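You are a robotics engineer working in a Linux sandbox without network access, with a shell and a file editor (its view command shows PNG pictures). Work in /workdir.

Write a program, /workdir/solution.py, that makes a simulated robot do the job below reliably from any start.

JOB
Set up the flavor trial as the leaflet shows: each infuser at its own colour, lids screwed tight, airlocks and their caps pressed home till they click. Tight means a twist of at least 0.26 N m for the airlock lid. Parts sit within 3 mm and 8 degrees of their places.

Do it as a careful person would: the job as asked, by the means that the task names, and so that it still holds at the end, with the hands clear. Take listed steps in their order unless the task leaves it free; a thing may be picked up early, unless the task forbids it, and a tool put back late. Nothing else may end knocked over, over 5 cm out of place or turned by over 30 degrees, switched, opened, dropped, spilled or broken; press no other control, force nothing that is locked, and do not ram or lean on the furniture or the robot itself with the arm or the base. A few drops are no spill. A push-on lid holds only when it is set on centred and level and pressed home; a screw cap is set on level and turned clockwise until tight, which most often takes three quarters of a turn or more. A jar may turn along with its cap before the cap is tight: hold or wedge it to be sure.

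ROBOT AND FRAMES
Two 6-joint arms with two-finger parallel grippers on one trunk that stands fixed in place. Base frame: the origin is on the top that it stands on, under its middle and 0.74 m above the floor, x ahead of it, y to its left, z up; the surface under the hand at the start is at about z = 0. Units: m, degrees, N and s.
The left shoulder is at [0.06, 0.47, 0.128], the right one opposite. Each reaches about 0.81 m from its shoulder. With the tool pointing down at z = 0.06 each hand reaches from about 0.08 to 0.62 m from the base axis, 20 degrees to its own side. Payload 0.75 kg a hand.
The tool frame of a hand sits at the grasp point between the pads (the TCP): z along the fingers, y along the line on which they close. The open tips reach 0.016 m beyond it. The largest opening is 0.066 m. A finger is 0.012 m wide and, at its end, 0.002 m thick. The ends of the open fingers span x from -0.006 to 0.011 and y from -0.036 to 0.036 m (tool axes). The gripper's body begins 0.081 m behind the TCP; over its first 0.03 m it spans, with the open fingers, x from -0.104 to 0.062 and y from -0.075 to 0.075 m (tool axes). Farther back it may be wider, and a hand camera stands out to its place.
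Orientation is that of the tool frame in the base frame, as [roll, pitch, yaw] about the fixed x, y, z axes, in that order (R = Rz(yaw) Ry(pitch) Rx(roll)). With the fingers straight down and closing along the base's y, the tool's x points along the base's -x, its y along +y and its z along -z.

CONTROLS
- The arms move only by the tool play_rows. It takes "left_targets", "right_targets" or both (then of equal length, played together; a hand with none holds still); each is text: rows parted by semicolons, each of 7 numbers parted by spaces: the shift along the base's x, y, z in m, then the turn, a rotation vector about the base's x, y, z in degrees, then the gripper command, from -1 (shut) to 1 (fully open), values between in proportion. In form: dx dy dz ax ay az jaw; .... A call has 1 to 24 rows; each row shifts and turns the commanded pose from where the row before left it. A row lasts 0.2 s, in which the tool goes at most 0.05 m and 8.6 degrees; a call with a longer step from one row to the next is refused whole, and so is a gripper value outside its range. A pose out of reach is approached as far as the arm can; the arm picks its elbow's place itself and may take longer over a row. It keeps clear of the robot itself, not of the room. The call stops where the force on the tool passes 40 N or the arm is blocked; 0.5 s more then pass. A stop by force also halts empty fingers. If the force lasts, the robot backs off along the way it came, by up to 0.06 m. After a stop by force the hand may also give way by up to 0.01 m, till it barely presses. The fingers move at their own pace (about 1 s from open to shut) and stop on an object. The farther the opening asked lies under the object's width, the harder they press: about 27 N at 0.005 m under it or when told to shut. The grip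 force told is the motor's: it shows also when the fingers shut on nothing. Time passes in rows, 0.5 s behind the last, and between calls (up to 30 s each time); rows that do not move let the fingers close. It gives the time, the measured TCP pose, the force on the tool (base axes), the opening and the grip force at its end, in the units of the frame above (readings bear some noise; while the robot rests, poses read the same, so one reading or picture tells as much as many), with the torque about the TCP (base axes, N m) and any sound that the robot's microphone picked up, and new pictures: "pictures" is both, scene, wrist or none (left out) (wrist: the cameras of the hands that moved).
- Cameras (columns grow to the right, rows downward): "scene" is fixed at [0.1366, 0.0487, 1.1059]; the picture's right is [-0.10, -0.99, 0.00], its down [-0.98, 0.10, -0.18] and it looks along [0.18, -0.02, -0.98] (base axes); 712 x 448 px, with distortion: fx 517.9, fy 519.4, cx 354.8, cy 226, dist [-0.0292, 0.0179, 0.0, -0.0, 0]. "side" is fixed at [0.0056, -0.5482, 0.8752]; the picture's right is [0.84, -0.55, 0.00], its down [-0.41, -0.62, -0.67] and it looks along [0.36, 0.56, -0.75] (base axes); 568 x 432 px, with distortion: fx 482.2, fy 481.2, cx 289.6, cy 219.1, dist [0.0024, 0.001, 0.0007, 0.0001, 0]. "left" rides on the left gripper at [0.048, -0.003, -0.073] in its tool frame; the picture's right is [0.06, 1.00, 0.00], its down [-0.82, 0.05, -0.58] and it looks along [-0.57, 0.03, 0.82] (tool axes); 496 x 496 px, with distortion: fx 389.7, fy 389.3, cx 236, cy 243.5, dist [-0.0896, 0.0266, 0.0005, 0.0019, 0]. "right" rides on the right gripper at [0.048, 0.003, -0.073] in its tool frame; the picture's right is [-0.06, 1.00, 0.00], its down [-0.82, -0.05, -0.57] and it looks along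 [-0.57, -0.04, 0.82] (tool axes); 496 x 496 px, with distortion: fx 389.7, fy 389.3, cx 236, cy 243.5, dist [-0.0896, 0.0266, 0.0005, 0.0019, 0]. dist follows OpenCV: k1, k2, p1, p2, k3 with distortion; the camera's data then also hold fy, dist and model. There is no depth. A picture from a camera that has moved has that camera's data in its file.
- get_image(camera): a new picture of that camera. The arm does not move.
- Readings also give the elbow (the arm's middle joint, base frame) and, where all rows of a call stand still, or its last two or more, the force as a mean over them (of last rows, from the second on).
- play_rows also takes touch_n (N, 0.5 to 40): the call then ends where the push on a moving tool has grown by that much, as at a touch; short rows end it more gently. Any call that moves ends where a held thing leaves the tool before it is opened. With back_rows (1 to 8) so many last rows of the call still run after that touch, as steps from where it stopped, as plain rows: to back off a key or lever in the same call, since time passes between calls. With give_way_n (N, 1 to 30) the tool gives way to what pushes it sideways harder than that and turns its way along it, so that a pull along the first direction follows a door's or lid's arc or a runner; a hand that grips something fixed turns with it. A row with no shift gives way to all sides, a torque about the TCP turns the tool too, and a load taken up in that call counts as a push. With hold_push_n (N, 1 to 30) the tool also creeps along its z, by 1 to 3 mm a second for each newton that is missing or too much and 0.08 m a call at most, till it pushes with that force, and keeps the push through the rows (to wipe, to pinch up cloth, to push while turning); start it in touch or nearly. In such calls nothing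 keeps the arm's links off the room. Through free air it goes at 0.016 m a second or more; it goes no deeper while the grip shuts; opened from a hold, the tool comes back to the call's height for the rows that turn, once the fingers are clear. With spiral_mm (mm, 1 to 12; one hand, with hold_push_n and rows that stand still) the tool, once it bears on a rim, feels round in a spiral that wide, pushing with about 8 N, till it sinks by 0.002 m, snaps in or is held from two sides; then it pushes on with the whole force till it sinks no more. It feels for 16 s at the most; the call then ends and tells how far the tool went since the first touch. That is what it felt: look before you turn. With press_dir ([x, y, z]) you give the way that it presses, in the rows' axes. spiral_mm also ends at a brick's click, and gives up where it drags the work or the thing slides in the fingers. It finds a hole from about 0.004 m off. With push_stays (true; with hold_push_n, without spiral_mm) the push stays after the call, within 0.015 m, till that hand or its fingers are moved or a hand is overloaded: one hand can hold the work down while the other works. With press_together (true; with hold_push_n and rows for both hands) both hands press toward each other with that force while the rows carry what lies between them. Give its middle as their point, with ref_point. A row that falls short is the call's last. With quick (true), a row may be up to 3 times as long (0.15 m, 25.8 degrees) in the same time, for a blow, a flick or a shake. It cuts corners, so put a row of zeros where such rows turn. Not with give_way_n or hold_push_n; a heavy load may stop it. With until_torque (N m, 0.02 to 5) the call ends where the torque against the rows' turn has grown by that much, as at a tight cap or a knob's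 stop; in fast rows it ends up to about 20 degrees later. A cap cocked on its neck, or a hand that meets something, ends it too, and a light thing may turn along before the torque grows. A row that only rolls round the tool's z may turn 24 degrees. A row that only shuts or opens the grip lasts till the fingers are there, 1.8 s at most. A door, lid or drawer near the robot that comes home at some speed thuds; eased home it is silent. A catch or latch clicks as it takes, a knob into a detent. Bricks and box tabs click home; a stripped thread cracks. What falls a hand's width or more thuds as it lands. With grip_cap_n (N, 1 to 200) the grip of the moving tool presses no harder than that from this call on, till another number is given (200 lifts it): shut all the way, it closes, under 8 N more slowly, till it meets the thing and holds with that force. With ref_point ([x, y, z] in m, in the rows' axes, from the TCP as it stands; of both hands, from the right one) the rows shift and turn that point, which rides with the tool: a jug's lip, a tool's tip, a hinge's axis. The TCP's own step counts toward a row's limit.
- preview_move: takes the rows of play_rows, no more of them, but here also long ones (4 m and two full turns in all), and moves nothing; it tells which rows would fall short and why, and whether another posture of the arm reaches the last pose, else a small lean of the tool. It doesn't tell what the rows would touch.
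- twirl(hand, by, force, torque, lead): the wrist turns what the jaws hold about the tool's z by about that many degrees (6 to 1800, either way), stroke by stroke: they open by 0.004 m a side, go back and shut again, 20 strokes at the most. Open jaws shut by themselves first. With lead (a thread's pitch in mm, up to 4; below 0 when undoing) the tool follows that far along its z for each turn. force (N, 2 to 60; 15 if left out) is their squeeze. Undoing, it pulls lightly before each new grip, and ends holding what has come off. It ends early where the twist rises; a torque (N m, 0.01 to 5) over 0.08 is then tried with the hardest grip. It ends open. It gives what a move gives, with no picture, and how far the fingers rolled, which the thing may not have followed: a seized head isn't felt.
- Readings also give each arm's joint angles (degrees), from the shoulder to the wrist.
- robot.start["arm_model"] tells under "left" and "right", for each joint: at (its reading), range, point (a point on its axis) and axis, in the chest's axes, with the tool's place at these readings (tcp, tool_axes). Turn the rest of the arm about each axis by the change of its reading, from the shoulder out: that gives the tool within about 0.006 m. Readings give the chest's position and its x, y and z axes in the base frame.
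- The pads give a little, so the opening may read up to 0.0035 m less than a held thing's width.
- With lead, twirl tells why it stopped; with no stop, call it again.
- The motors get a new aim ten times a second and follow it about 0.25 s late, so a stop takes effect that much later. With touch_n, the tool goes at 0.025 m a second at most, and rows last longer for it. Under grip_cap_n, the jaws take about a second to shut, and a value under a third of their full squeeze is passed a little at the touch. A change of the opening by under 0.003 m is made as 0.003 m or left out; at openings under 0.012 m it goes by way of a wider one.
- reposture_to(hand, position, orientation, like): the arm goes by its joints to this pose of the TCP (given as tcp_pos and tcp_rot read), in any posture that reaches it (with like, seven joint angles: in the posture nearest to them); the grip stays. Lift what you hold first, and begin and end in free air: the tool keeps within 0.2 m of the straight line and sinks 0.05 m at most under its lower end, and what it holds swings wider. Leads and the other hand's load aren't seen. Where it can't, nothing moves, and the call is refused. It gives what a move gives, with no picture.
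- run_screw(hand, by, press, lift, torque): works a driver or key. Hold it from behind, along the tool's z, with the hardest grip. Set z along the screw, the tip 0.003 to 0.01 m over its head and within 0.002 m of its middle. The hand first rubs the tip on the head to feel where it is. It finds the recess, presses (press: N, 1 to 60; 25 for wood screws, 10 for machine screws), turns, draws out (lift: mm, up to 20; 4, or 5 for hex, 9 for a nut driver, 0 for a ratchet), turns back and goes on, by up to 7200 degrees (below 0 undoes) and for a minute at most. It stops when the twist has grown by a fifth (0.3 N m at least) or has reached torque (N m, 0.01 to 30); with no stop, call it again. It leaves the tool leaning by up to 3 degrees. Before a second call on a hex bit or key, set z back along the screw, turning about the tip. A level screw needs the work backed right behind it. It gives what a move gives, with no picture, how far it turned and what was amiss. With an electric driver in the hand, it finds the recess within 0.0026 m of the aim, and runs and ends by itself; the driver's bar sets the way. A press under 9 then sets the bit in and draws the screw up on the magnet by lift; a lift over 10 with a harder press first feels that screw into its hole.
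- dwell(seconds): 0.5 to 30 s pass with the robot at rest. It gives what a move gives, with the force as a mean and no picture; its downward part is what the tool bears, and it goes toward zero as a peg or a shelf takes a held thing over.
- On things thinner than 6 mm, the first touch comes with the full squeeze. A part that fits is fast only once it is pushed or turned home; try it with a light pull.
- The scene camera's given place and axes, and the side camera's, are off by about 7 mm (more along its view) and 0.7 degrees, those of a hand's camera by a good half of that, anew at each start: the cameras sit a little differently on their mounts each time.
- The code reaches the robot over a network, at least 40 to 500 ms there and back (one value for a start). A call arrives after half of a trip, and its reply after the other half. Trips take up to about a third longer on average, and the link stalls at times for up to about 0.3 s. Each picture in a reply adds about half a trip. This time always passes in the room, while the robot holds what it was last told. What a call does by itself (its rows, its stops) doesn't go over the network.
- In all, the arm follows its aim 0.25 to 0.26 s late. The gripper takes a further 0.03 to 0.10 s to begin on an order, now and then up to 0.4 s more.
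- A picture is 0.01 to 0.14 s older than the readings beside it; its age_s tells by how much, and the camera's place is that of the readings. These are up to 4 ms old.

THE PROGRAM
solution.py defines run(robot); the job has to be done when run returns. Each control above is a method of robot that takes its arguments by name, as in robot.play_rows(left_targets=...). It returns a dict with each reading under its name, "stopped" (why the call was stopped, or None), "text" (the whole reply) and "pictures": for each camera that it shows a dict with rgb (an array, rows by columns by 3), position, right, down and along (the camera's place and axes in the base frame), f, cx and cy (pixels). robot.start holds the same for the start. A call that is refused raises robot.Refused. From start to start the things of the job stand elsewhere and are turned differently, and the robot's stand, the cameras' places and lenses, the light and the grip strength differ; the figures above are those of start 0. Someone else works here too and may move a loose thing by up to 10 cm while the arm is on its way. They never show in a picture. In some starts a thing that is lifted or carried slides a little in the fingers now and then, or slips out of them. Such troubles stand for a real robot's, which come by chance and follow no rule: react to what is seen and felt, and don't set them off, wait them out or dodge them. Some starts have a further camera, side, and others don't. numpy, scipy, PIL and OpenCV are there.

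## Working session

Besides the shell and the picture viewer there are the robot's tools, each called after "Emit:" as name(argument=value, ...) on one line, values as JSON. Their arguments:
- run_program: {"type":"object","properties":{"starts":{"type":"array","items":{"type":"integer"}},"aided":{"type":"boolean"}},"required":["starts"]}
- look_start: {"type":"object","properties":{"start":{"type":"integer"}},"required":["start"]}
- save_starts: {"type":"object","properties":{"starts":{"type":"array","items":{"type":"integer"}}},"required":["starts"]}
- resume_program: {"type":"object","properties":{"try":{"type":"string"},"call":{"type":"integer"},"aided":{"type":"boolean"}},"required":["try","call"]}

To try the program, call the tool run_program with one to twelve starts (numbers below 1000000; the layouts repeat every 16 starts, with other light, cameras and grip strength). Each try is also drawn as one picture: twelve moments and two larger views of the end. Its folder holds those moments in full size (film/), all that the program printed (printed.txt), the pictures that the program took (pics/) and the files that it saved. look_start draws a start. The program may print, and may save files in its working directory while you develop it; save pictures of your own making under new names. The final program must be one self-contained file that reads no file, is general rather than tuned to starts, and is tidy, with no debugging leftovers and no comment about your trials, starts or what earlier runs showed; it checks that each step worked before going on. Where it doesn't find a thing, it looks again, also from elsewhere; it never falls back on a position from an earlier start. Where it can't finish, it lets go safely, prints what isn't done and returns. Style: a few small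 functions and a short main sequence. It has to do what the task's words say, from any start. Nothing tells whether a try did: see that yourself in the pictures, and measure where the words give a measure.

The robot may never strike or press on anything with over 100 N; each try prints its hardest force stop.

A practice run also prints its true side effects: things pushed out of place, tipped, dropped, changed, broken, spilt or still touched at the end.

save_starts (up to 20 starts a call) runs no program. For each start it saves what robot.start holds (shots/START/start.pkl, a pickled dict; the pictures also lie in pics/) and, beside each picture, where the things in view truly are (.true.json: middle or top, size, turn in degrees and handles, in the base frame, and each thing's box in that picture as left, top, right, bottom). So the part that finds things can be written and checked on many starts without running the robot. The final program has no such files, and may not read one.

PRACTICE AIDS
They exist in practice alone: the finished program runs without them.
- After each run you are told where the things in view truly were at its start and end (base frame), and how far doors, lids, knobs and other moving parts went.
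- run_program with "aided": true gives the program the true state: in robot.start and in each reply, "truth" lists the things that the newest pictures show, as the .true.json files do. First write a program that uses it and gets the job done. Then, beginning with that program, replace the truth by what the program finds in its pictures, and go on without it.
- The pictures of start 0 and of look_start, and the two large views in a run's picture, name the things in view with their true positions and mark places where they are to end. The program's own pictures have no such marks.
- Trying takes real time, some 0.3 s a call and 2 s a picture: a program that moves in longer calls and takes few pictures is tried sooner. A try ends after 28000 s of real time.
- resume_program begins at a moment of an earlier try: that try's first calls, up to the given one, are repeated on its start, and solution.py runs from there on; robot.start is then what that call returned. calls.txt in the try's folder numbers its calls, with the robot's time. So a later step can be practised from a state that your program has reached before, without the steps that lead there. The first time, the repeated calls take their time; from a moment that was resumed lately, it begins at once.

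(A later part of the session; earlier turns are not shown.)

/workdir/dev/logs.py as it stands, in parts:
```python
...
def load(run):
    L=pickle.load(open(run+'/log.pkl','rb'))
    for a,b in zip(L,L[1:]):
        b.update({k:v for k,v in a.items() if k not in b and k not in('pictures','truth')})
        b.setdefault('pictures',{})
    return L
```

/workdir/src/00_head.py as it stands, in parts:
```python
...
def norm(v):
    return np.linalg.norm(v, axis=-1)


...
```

Emit:
run_program(starts=[16], aided=true)

```text
start 16: the program ran to its end; ended at 73 s after 52 calls; force stops 3, the hardest at 49 N; side effects: none; picture: runs/027_start16/film.png
truly, at the start (base frame, m): jar holder middle [0.33, 0.04, 0.017], turned -90.0 degrees; trial jar middle [0.13, 0.026, 0.048], turned -160.0 degrees; ginger infuser middle [0.456, 0.291, 0.024], turned 6.0 degrees; airlock bell middle [0.479, -0.149, 0.019], turned 88.0 degrees; trial jar middle [0.384, 0.421, 0.048], turned -169.0 degrees; berry infuser middle [0.279, 0.444, 0.024], turned 23.0 degrees; airlock bell middle [0.524, -0.013, 0.019], turned 76.0 degrees; trial jar middle [0.489, 0.406, 0.048], turned -41.0 degrees; mint infuser middle [0.343, 0.323, 0.024], turned -74.0 degrees; airlock bell middle [0.092, -0.085, 0.019], turned 157.0 degrees; stick thermometer middle [0.455, -0.05, 0.067], turned -90.0 degrees; airlock lid middle [0.232, -0.248, 0.011], turned 132.0 degrees; airlock body middle [0.407, 0.162, 0.018], turned -157.0 degrees; airlock cap middle [0.235, 0.197, 0.006], turned 169.0 degrees; airlock lid middle [0.337, -0.193, 0.011], turned -29.0 degrees; airlock body middle [0.484, 0.2, 0.018], turned 142.0 degrees
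truly, at the end (base frame, m): jar holder middle [0.33, 0.04, 0.017], turned -90.0 degrees; trial jar middle [0.13, 0.026, 0.048], turned -160.0 degrees; ginger infuser middle [0.456, 0.291, 0.024], turned 6.0 degrees; airlock bell middle [0.479, -0.149, 0.019], turned 88.0 degrees; trial jar middle [0.384, 0.421, 0.048], turned -169.0 degrees; berry infuser middle [0.279, 0.444, 0.024], turned 23.0 degrees; airlock bell middle [0.524, -0.013, 0.019], turned 76.0 degrees; trial jar middle [0.489, 0.406, 0.048], turned -41.0 degrees; mint infuser middle [0.343, 0.323, 0.024], turned -74.0 degrees; airlock bell middle [0.092, -0.085, 0.019], turned 157.0 degrees; stick thermometer middle [0.455, -0.05, 0.067], turned -90.0 degrees; airlock lid middle [0.232, -0.248, 0.011], turned 132.0 degrees; airlock body middle [0.407, 0.162, 0.018], turned -157.0 degrees; airlock cap middle [0.235, 0.197, 0.006], turned 169.0 degrees; airlock lid middle [0.337, -0.193, 0.011], turned -29.0 degrees; airlock body middle [0.484, 0.2, 0.018], turned 142.0 degrees
[  3.5  -3.8 -14.2] None
24 [-0.22  0.55  0.5   0.08 -0.08 -0.2 ] [-0.2, 0.1, 1.4] [-0.06, 0.02, 0.05] [  3.6  -3.8 -14. ] stopped in row 3 (left hand): the force on the tool passed its limit at 42 N (the readings are from after the stop); the commanded pose is now the measured one
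16 [ 0.41  3.3   1.78  0.42 -0.11 -0.13] [1.0, 5.9, 26.0] [0.11, 0.12, -0.15] [  3.3  -4.  -14.3] None
8 [ 0.41  1.07  0.51  0.41 -0.27  0.08] [-0.5, 6.1, 2.7] [-0.03, -0.12, -0.03] [  3.3  -4.  -14.1] None
0 [ 0.33  1.55 -0.01 -0.16  0.38  0.4 ] [1.4, 2.5, 10.1] [0.31, -0.01, -0.06] [  1.1  -0.2 -12.1] None
8 [ 0.17  2.87  0.84  0.93  1.47 -0.85] [1.0, 4.2, 14.3] [-0.3, -0.05, -0.03] [  0.8  -0.3 -12.2] None
16 [ 0.33  4.16  1.77 -0.4   2.2   0.46] [0.7, -0.7, 22.6] [-0.35, -0.02, 0.11] [  0.8  -0.3 -12.2] None
24 [ 0.29  5.5   2.6  -0.21  3.1   0.32] [1.4, -0.8, 29.8] [-0.67, -0.15, -0.09] [  0.6  -0.3 -12.2] None
16 [ 0.35  2.99  1.08 -0.44  1.47  0.52] [0.1, 1.6, 16.5] [-0.27, -0.1, 0.07] [  0.9  -0.4 -12.1] None
8 [ 0.33  1.66  0.25 -0.24  0.57  0.24] [-0.8, 3.7, 7.5] [-0.06, -0.09, 0.01] [  1.   -0.4 -12.1] None
0 [ 0.35  0.3  -0.45 -0.4  -0.13  0.72] [-0.3, 8.7, -0.2] [0.06, 0.07, 0.02] [  1.3  -1.7 -11.1] None
8 [ 0.24  2.23  1.71  0.28  1.47 -0.09] [2.8, -11.0, 12.2] [0.09, 0.04, -0.03] [  0.8  -0.8 -12.2] None
16 [ 0.22  3.27  2.76  0.18  2.67 -0.08] [4.2, -15.1, 16.5] [-0.72, -0.09, 0.03] [  0.2   0.9 -12.3] None
24 [ 0.17  4.3   3.79  0.53  4.   -0.45] [4.7, -26.3, 21.5] [-0.93, -0.12, -0.07] [ -0.1   2.4 -12.3] None
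16 [ 0.22  2.36  1.65  0.21  1.88 -0.26] [1.8, -13.1, 11.0] [-0.51, -0.11, 0.01] [ -0.1   2.8 -12.2] None
8 [ 0.22  1.47  0.54  0.34  0.09 -0.3 ] [0.5, -2.8, 9.3] [0.27, 0.05, 0.0] [  0.    2.8 -12.2] None
0 [ 0.22  0.6  -0.66  0.19  0.27 -0.12] [0.6, 2.5, 0.0] [0.06, 0.02, -0.02] [ 0.8 -2.3 -8.6] None
8 [ 0.12  3.12  0.95  0.27  0.81 -0.35] [-0.4, 3.9, 16.5] [-0.12, -0.04, 0.02] [ -0.4  -1.5 -12.2] None
16 [ 0.24  4.88  1.51 -0.73  1.36  0.78] [-0.8, 4.9, 29.5] [0.27, 0.04, 0.05] [ -0.3  -1.6 -12.3] None
24 [0.2  0.55 0.5  0.11 0.1  0.13] [-0.8, 2.8, 1.4] [-0.1, -0.04, 0.01] [ -0.2  -1.5 -12.3] stopped in row 3 (left hand): the force on the tool passed its limit at 44 N (the readings are from after the stop); the commanded pose is now the measured one
16 [ 0.08  4.88  1.5  -0.4   1.38  0.68] [-2.6, 7.8, 28.7] [0.22, 0.11, 0.09] [ -0.3  -1.5 -12.3] None
8 [ 0.11  1.91  0.34 -0.44 -0.05  0.76] [-1.3, 10.7, 9.1] [0.24, 0.11, 0.06] [ -0.1  -1.6 -12.2] None
```

```bash
cd /workdir; cut -c1-130 runs/027_start16/printed.txt | head -19; python3 - <<'E'
import pickle,numpy as np
np.set_printoptions(suppress=True,precision=2)
O=pickle.load(open('runs/027_start16/out.pkl','rb'))
for j in (0,1,2,3,4):
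    x=np.array([c[j]-q[j] for c,q,J,f,m in O]); y=np.array([-(J@f)[j] for c,q,J,f,m in O]); ok=np.array([np.linalg.norm(f)>2 for c,q,J,f,m in O])
    k=np.polyfit(x[ok],y[ok],1); print(j+1,k,np.std(y[ok]-np.polyval(k,x[ok])))
E
```

```text
0 [ 0.09  1.42  0.47  0.23 -0.97 -0.43] [0.6, 0.9, 19.8] [0.3, 0.21, -0.03] [ -0.8   1.2 -14.6] None
8 [ 0.09  2.25  1.    0.24 -0.97 -0.43] [-0.9, 3.2, 27.9] [0.17, 0.04, -0.06] [ -0.8   1.2 -14.6] None
16 [ 0.09  3.07  1.53  0.24 -0.96 -0.43] [-0.8, 2.1, 37.9] [0.35, 0.11, 0.0] [ -0.8   1.2 -14.7] None
24 [ 0.2   0.55  0.5   0.09 -0.1   0.13] [0.1, 0.9, 0.6] [-0.11, 0.02, 0.0] [ -2.    0.9 -14.6] stopped in row 3 (left hand): the 
16 [-0.33  3.1   1.47 -0.16 -0.92 -0.21] [-3.1, 2.0, 31.6] [0.36, 0.13, 0.12] [ -1.9   1.1 -14.8] None
8 [-0.29  1.18 -0.03 -0.16 -0.96 -0.16] [-4.9, 6.5, 9.4] [0.29, 0.16, 0.04] [ -1.6   1.1 -14.6] None
0 [ 0.12  0.41 -0.04  0.18 -0.23 -0.19] [-1.2, 4.7, -1.9] [-0.06, 0.03, -0.01] [  3.9  -3.4 -12. ] None
8 [0.17 1.86 1.43 0.06 0.   0.04] [0.5, -7.9, 13.5] [0.26, 0.06, 0.14] [  3.4  -2.3 -14.2] None
16 [ 0.22  2.52  1.97 -0.08  0.26  0.28] [1.7, -7.5, 18.9] [0.22, 0.2, 0.06] [  3.4  -2.3 -14.3] None
24 [ 0.21  3.13  2.59 -0.08  0.39  0.27] [4.0, -11.9, 25.8] [0.32, 0.23, 0.12] [  3.3  -2.3 -14.3] None
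16 [ 0.24  1.5   0.88 -0.1   0.38  0.41] [0.6, -4.5, 7.0] [0.17, 0.05, 0.07] [  3.5  -2.2 -14.2] None
8 [ 0.24  0.91  0.22 -0.09 -0.03  0.4 ] [-1.6, 5.6, 1.4] [-0.09, 0.02, -0.07] [  3.   -1.1 -14.1] None
0 [ 0.2   0.38  0.18 -0.12 -0.11  0.28] [-1.1, 0.5, -0.8] [0.14, -0.02, 0.09] [  4.3  -5.2 -11.3] None
8 [ 0.15  2.17  1.49 -0.09 -0.25  0.21] [0.3, -2.6, 17.4] [0.24, 0.19, 0.06] [  3.5  -3.8 -14.1] None
16 [ 0.15  3.31  1.76 -0.09 -0.11  0.21] [-0.1, -3.4, 31.1] [0.49, 0.28, 0.12] [  3.5  -3.8 -14.2] None
24 [-0.22  0.55  0.5   0.08 -0.08 -0.2 ] [-0.2, 0.1, 1.4] [-0.06, 0.02, 0.05] [  3.6  -3.8 -14. ] stopped in row 3 (left hand): th
16 [ 0.41  3.3   1.78  0.42 -0.11 -0.13] [1.0, 5.9, 26.0] [0.11, 0.12, -0.15] [  3.3  -4.  -14.3] None
8 [ 0.41  1.07  0.51  0.41 -0.27  0.08] [-0.5, 6.1, 2.7] [-0.03, -0.12, -0.03] [  3.3  -4.  -14.1] None
0 [ 0.33  1.55 -0.01 -0.16  0.38  0.4 ] [1.4, 2.5, 10.1] [0.31, -0.01, -0.06] [  1.1  -0.2 -12.1] None
1 [117.85  -0.27] 0.4262414566214927
2 [215.02  -1.57] 1.4513811507826084
3 [251.2  -0.1] 1.7036948291925096
4 [ 9.05 -0.  ] 0.15341297903537365
5 [81.25  0.2 ] 0.8743272312969002
```

```bash
cd /workdir; for r in 013 014 015 016 017 018; do echo == $r; wc -l < runs/${r}_start16/printed.txt; done; cut -c1-150 runs/015_start16/printed.txt | tail -32; cut -c1-150 runs/016_start16/printed.txt | tail -22;  cat dev/e9.py | head -60
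```

```text
== 013
31
== 014
49
== 015
25
== 016
23
== 017
18
== 018
38
moved [ 0.2 -0.3  0. ]
[11] at grasp: pos [-0.8 -0.2  1.6] F [0.1 1.8 4.3] M [-6.  5. -1.] w 66.1 g 0.1 
[12] gripped: pos [-0.8 -0.2  0.9] F [ 0.6 -1.2  2.3] M [ 18. -11.   4.] w 55.7 g 30.1 
[19] hover: pos [ 0.1 -0.4 15.6] F [1.8 1.2 0.4] M [ 5. -6. 11.] w 55.7 g 30.8 
[21] down 0.004: pos [-0.  -0.3  6.6] F [5.9 7.1 5.9] M [-12.   5.   6.] w 55.7 g 31.2 
[22] down 0: pos [-0.1 -0.2  1.5] F [4.8 5.1 4.6] M [-6. -5.  5.] w 55.7 g 31.3 
[23] down -0.004: pos [-0.4 -1.  -0.7] F [8.1 7.8 9.2] M [-16.  21.   4.] w 55.4 g 29.9 
[24] down -0.008: pos [-0.1 -1.2 -0.8] F [ 7.3  6.8 11.8] M [-29.  29.  12.] w 55.4 g 30.4 
[25] down -0.012: pos [ 0.1 -1.4 -1.3] F [ 4.5  6.2 13.2] M [-31.  29.   8.] w 55.4 g 30.3 
    airlock lid [0.333, -0.032, 0.109] yaw -122.0 tilt 0 [0.098, 0.12]
    airlock lid [0.337, -0.193, 0.011] yaw -29.0 tilt 0 [0.0, 0.022]
[27] q6 -70.9: pos [-0.2 -1.2 -1.6] F [-1.  -2.9  8. ] M [ 4. 16. 14.] w 55.4 g 30.1 
[28] q6 -49.5: pos [-0.6 -1.3 -1.5] F [ -4.6 -10.8   6.6] M [17. 16. 12.] w 55.4 g 30.1 
[29] q6 -28.5: pos [-1.2 -1.6 -2.1] F [-4.2 -6.7  5.8] M [ 8.  8. 15.] w 55.4 g 30.0 
[30] q6 -7.1: pos [-1.7 -0.5 -2. ] F [-5.  -9.1  5.8] M [12.  8. 15.] w 55.4 g 29.9 
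[31] q6 14.0: pos [-1.9  0.2 -2. ] F [-4.7 -9.5  5.5] M [25.  4. 14.] w 55.4 g 30.1 
[32] q6 34.6: pos [-2.3  1.  -2.1] F [-5.3 -9.6  3.8] M [ 28. -19.  15.] w 55.4 g 30.4 
[('lid', [0.331, -0.03, 0.108], 112.0, 2), ('jar', [0.332, -0.032, 0.056], 176.0, 2)]
[34] q6 55.6: pos [-2.4  1.9 -2.2] F [-4.5 -7.4  4.2] M [ 38. -27.  13.] w 55.4 g 30.3 
[35] q6 76.1: pos [-2.3  2.8 -2.3] F [1.5 1.2 6.9] M [ 11. -14.  13.] w 55.4 g 30.4 
[36] q6 96.9: pos [-0.8  2.5 -3. ] F [-2.9 -4.5  3. ] M [ 36. -33.  18.] w 55.4 g 30.3 
[37] q6 117.8: pos [ 0.6  2.  -3.3] F [ 7.8 10.3 11.1] M [ 12. -16.  15.] w 55.4 g 30.5 
[38] q6 138.5: pos [ 0.9  1.1 -3.6] F [ 6.9  7.9 10.2] M [  3. -34.  15.] w 55.4 g 30.7 
[39] q6 159.3: pos [ 1.2  0.1 -4. ] F [3.1 2.6 7.6] M [ -7. -36.  16.] w 55.4 g 30.6 
[('lid', [0.333, -0.032, 0.107], -15.0, 1), ('jar', [0.333, -0.032, 0.056], 173.0, 1)]
[7] grip: pos [-1.5 -1.6  0.8] F [-0.7 -4.1  0. ] M [7. 2. 9.] w 55.4 g 30.9 
[8] down -0.008: pos [-1.1 -1.   0. ] F [ 4.7  5.8 12.9] M [-37.  29.   6.] w 55.4 g 31.1 
[9] q6 -77.2 lag 0.3: pos [-1.  -0.7 -0.2] F [ 6.   6.9 11.2] M [-31.  29.  17.] w 55.4 g 30.6 
[10] q6 -61.9 lag -0.0: pos [-1.  -0.7 -0.3] F [-5.2 -9.5  3. ] M [20. -2. 16.] w 55.4 g 30.4 
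[11] q6 -46.7 lag -0.3: pos [-0.5 -0.5 -0.6] F [-3.2 -4.9  4.7] M [ 0. 15. 16.] w 55.4 g 30.8 
[12] q6 -31.4 lag -0.5: pos [-0.8 -0.5 -0.7] F [-4.4 -9.7  2.8] M [24.  3. 15.] w 55.4 g 30.8 
[('lid', [0.331, -0.033, 0.106], -75.0, 1), ('jar', [0.332, -0.033, 0.056], 170.0, 1)]
[14] q6 -16.4 lag -0.5: pos [-0.9 -0.6 -0.7] F [-0.2 -2.7  6. ] M [-9. 24. 16.] w 55.4 g 30.4 
[15] q6 -1.6 lag -0.3: pos [-0.8 -0.5 -0.7] F [-4.3 -9.7  3.1] M [28. -2. 14.] w 55.4 g 31.3 
[16] q6 13.5 lag -0.4: pos [-1.3 -0.1 -0.6] F [-5.1 -9.3  2.8] M [23. -8. 16.] w 55.4 g 30.4 
[17] q6 28.4 lag -0.3: pos [-1.6  0.8 -0.7] F [-5.8 -9.6  3.2] M [31. -8. 17.] w 55.4 g 30.9 
[('lid', [0.329, -0.031, 0.106], -134.0, 3), ('jar', [0.331, -0.032, 0.056], 169.0, 2)]
[19] q6 43.3 lag -0.2: pos [-1.9  1.3 -0.6] F [-1.7 -4.4  4.2] M [ 21. -13.  16.] w 55.4 g 30.7 
[20] q6 58.1 lag -0.0: pos [-1.7  2.  -0.5] F [5.8 7.1 8.6] M [ 4.  0. 16.] w 55.4 g 30.3 
[21] q6 73.0 lag 0.1: pos [-1.5  2.8 -0.5] F [-4.6 -8.4  1.2] M [ 53. -31.  18.] w 55.4 g 30.6 
[22] q6 87.9 lag 0.1: pos [-1.3  3.2 -0.6] F [-3.1 -6.6  2.6] M [ 42. -31.  14.] w 55.4 g 30.5 
[('lid', [0.329, -0.027, 0.106], 166.0, 4), ('jar', [0.33, -0.03, 0.057], 167.0, 4)]
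[24] q6 102.7 lag 0.4: pos [-0.9  3.2 -0.6] F [1.  0.5 4.6] M [ 20. -24.  17.] w 55.4 g 30.8 
[25] q6 117.5 lag 0.6: pos [ 0.7  2.8 -1. ] F [ 7.3 10.2 10. ] M [  9. -24.  16.] w 55.4 g 30.7 
[26] q6 132.0 lag 1.1: pos [ 2.1  1.6 -1.3] F [ 7.8 10.7 10.3] M [  6. -28.  18.] w 55.4 g 31.0 
[27] q6 147.2 lag 0.8: pos [ 2.   0.3 -1.6] F [ 8.8 10.   8.9] M [  5. -20.  14.] w 55.4 g 31.4 
[('lid', [0.333, -0.029, 0.105], 106.0, 3), ('jar', [0.332, -0.031, 0.057], 164.0, 3)]
def run(robot):
    robot = Recorder(robot); L, R = setup(robot); rng = np.random.default_rng(1)
    for a in (L, R):
        a.play(a.line(np.r_[a.pos[:2] * 0.7 + a.shoulder[:2] * 0.3, 0.3], a.tool))
    for a in (L, R):
        s = a.sign
        for p, hd, tilt in (((.33, .03), 50, 0), ((.33, -.04), 60, 25), ((.2, .2), 20, 0), ((.45, .3), 0, 0), ((.3, .1), 140, 40), ((.25, .05), -20, 10), ((.33, .15), 60, 0)):
            G = np.array([p[0], -s * p[1], 0.2]); tool = leaning(s * r(hd), r(tilt))
            a.aim = a.q; a.play(a.swing(a.inverse(G, tool))); E = [a.pos - G]
            goal = a.inverse(G, tool); onward = a.inverse(G - 0.015 * UP, tool) - goal
            back = goal - np.where(onward < -1e-3, -1, 1) * np.radians(0.35)
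            for k in range(3):
                a.aim = a.q if k < 2 else (a.q + goal) / 2
                a.play([back, back, (back + goal) / 2, goal]); E.append(a.pos - G)
            for k in range(3):
                G = G - UP * 0.01; slide(a, G, tool, 0.004); E.append(a.pos - G)
            E = np.array(E) * 1000; print('lat', norm(E[:, :2]), 'z', E[:, 2])
        a.play(a.line(np.r_[a.pos[:2], 0.3], a.tool)); park(a)
```

```bash
cd /workdir; cut -c1-130 runs/017_start16/printed.txt; cut -c1-130 runs/018_start16/printed.txt;  cut -c1-130 runs/019_start16/printed.txt | head -40
```

```text
[9] at: pos [ 0.1 -0.5  3.8] F [2.1 1.1 4.3] M [-11.  -4.  -1.] w 66.1 g 0.0 
[10] grip: pos [ 0.  -0.5  3.3] F [2.5 2.4 6.4] M [-15.   4.  14.] w 55.4 g 31.1 
[11] down -0.012: pos [ 0.2 -0.   2.9] F [ 2.9  3.6 15.8] M [-34.  12.  12.] w 55.4 g 30.7 
[12] q6 -37.0 lag 0.2: pos [0.7 0.2 2.6] F [ 0.1 -2.6 12.2] M [-7. 15. 13.] w 55.4 g 31.2 
[13] q6 -21.7 lag -0.1: pos [1.  0.2 2.4] F [ 2.9  0.7 13.5] M [-12.  24.  15.] w 55.4 g 30.8 
[14] q6 -6.6 lag -0.2: pos [ 1.2 -0.   2.3] F [-0.7 -3.4 12. ] M [ 5. 18. 19.] w 55.4 g 30.9 
[15] q6 8.6 lag -0.4: pos [ 2.1 -0.6  2.1] F [-1.2 -7.1 11. ] M [ 6. 21. 17.] w 55.4 g 30.6 
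[('lid', [0.331, -0.033, 0.103], 46.0, 0), ('jar', [0.331, -0.033, 0.056], 163.0, 0)]
[17] q6 23.1 lag 0.1: pos [ 2.6 -0.7  2. ] F [-3.9 -9.7  7.8] M [21.  1. 37.] w 55.4 g 30.6 
[18] q6 38.3 lag -0.1: pos [ 2.6 -1.1  2. ] F [-3.  -8.9  9.1] M [12.  2. 37.] w 55.4 g 30.9 
[19] q6 53.2 lag 0.0: pos [ 2.8 -1.2  2. ] F [-3.5 -9.3  8.6] M [32. -4. 35.] w 55.4 g 30.8 
[20] q6 68.3 lag -0.1: pos [ 2.9 -1.5  2.1] F [ 0.9 -0.8 13.2] M [-17.   5.  36.] w 55.4 g 30.9 
[('lid', [0.331, -0.032, 0.103], -14.0, 1), ('jar', [0.331, -0.033, 0.056], 110.0, 1)]
[22] q6 83.0 lag 0.2: pos [ 3.1 -2.   2.1] F [ 0.5 -3.6 11.4] M [  3. -18.  36.] w 55.4 g 31.0 
[23] q6 98.1 lag 0.1: pos [ 3.1 -2.1  2.1] F [ 3.8  1.5 14.5] M [-18.  -2.  37.] w 55.4 g 30.8 
[24] q6 112.6 lag 0.6: pos [ 2.6 -1.9  2.1] F [ -3.4 -10.4  10.2] M [ 14. -31.  39.] w 55.4 g 31.5 
[25] q6 127.4 lag 0.8: pos [ 2.7 -2.1  2. ] F [-3.5 -9.1 10.6] M [ 12. -34.  37.] w 55.4 g 30.8 
[('lid', [0.332, -0.03, 0.104], -73.0, 2), ('jar', [0.331, -0.032, 0.056], 52.0, 2)]
[2] q6 139.9 lag -0.3: pos [-0.5  0.1 -2.5] F [ 3.2  2.8 21.4] M [-16.  -5.  53.] w 54.8 g 28.8 
[4] q6 139.6 lag -0.0: pos [-0.4  0.7 -2.5] F [ 0.9 -1.7 22.9] M [-1.  4. 60.] w 54.5 g 28.2 
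[6] q6 139.5 lag 0.0: pos [-0.6  0.9 -2.8] F [-1.2 -5.3 27.2] M [ 3. -1. 50.] w 54.5 g 28.7 
[('lid', [0.332, -0.029, 0.104], -82.0, 2), ('jar', [0.331, -0.031, 0.056], 43.0, 2)]
[8] eased: pos [-0.6  0.5 -2.1] F [ -7.3 -11.7  -3.9] M [ 26. -28. -15.] w 54.5 g 28.7 
[  14.9   50.5   63.2   43.1   89.9 -122.7]
[18] at grasp: pos [-0.3 -0.7  4.1] F [ 1.4 -0.1  3.5] M [ 0. 14.  4.] w 65.8 g 0.1 
[19] gripped: pos [-1.  -0.5  1.1] F [ 1.2 -0.2  2.8] M [10. -4. 15.] w 34.2 g 31.0 
50 [47.6 39.1 51.6 41.8 84.4 95.2]
60 [ 48.2  33.   62.4  41.4  73.9 100.1]
70 [ 49.3  28.   70.8  40.4  64.1 106.7]
80 [ 51.   23.9  77.4  38.2  54.8 115.1]
90 [ 53.2  20.6  82.5  33.7  46.3 126.2]
100 [ 55.9  18.3  86.1  25.7  39.1 141.1]
110 [ 58.9  17.   88.1  13.3  34.2 160.6]
130 [  65.2   17.3   87.7  -17.6   35.4 -154.1]
140 [  68.1   18.9   85.1  -28.6   41.1 -136. ]
150 [  70.6   21.6   81.1  -35.4   48.9 -122.4]
160 [  72.7   25.1   75.5  -39.    57.6 -112.3]
170 [  74.2   29.4   68.4  -40.8   67.1 -104.5]
180 [ 75.1  34.7  59.3 -41.6  77.1 -98.5]
190 [ 75.5  41.4  47.6 -41.9  87.8 -94. ]
[26] hover: pos [ 1.8  0.8 12.8] F [ 1.5 -3.5 -1.6] M [ -8.  12. -10.] w 34.2 g 31.2 
    airlock body [0.407, 0.162, 0.018] yaw -157.0 tilt 90 [0.0, 0.036]
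    airlock body [0.332, -0.031, 0.168] yaw -160.0 tilt 3 [0.128, 0.208]
[29] down 0: pos [0.6 0.9 0.9] F [  6.1 -17.3   2.3] M [16. 10. -1.] w 34.2 g 31.1 
[30] down -0.005: pos [ 0.5  0.9 -4.8] F [  4.9 -18.9   2.6] M [14. 11. -2.] w 34.2 g 30.8 
[31] down -0.01: pos [ 0.5  0.4 -9.1] F [  5.  -17.9   2.8] M [13. 12.  1.] w 34.2 g 31.5 
[32] down -0.015: pos [  0.5   1.5 -15.7] F [  4.2 -17.5   2. ] M [16. 13.  2.] w 34.2 g 30.7 
[33] down -0.02: pos [  0.4   1.  -21. ] F [  3.9 -14.3   1.9] M [12. 14.  0.] w 34.2 g 30.5 
[34] down -0.025: pos [  0.2   1.2 -26.1] F [  3.4 -13.    1.4] M [  0.   7. -14.] w 34.2 g 31.0 
[35] down -0.03: pos [ -0.2   1.7 -30.7] F [  4.3 -12.6   2.3] M [15. 11.  1.] w 34.2 g 30.7 
[36] down -0.035: pos [  0.4   2.4 -34.7] F [-0.2 -0.5  0.2] M [ -5.   9. -11.] w 34.2 g 30.7 
[37] down -0.04: pos [  0.    3.  -37.9] F [ 2.2 -7.4  2.2] M [11. 12.  2.] w 34.2 g 30.5 
    airlock body [0.407, 0.162, 0.018] yaw -157.0 tilt 90 [0.0, 0.036]
    airlock body [0.331, -0.03, 0.117] yaw -160.0 tilt 3 [0.077, 0.158]
    airlock body [0.407, 0.162, 0.018] yaw -157.0 tilt 90 [0.0, 0.036]
    airlock body [0.304, -0.107, 0.052] yaw -109.0 tilt 91 [0.029, 0.075]
[0] start: pos [0. 0. 0.] F [ -6.7 -12.1  -4.2] M [ 26. -25. -13.] w 54.5 g 28.8 
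[2] opened: pos [ 0.1  0.5 -0.2] F [ 1.3  1.4 -0.2] M [-7. -9. -4.] w 65.5 g 0.2 
[('lid', [0.327, -0.032, 0.105], -71.0, 3), ('jar', [0.328, -0.034, 0.058], 54.0, 3)]
[5] up: pos [-0.4  0.3  9.3] F [ -6.5 -10.7  -5.8] M [ 11.  -5. -11.] w 65.5 g 0.0 
[('lid', [0.327, -0.032, 0.115], -71.0, 2), ('jar', [0.328, -0.034, 0.068], 53.0, 2)]
[7] up: pos [-0.2  0.6 16.7] F [ -7.5 -14.3  -5.9] M [  9. -12.  -6.] w 65.5 g 0.1 
[('lid', [0.327, -0.032, 0.123], -71.0, 2), ('jar', [0.328, -0.033, 0.076], 53.0, 2)]
[9] up: pos [-0.3  1.  26.8] F [ -7.3 -14.   -3.6] M [ 10.  -2. -12.] w 65.8 g 0.2 
[('lid', [0.336, -0.031, 0.126], -75.0, 11), ('jar', [0.328, -0.036, 0.079], 50.0, 11)]
[11] up: pos [-1.2  0.8 36.9] F [ -9.8 -14.8  -4.2] M [  3. -12. -11.] w 65.5 g 0.0 
[('lid', [0.418, -0.01, 0.028], -87.0, 128), ('jar', [0.387, -0.031, 0.057], 131.0, 128)]
```

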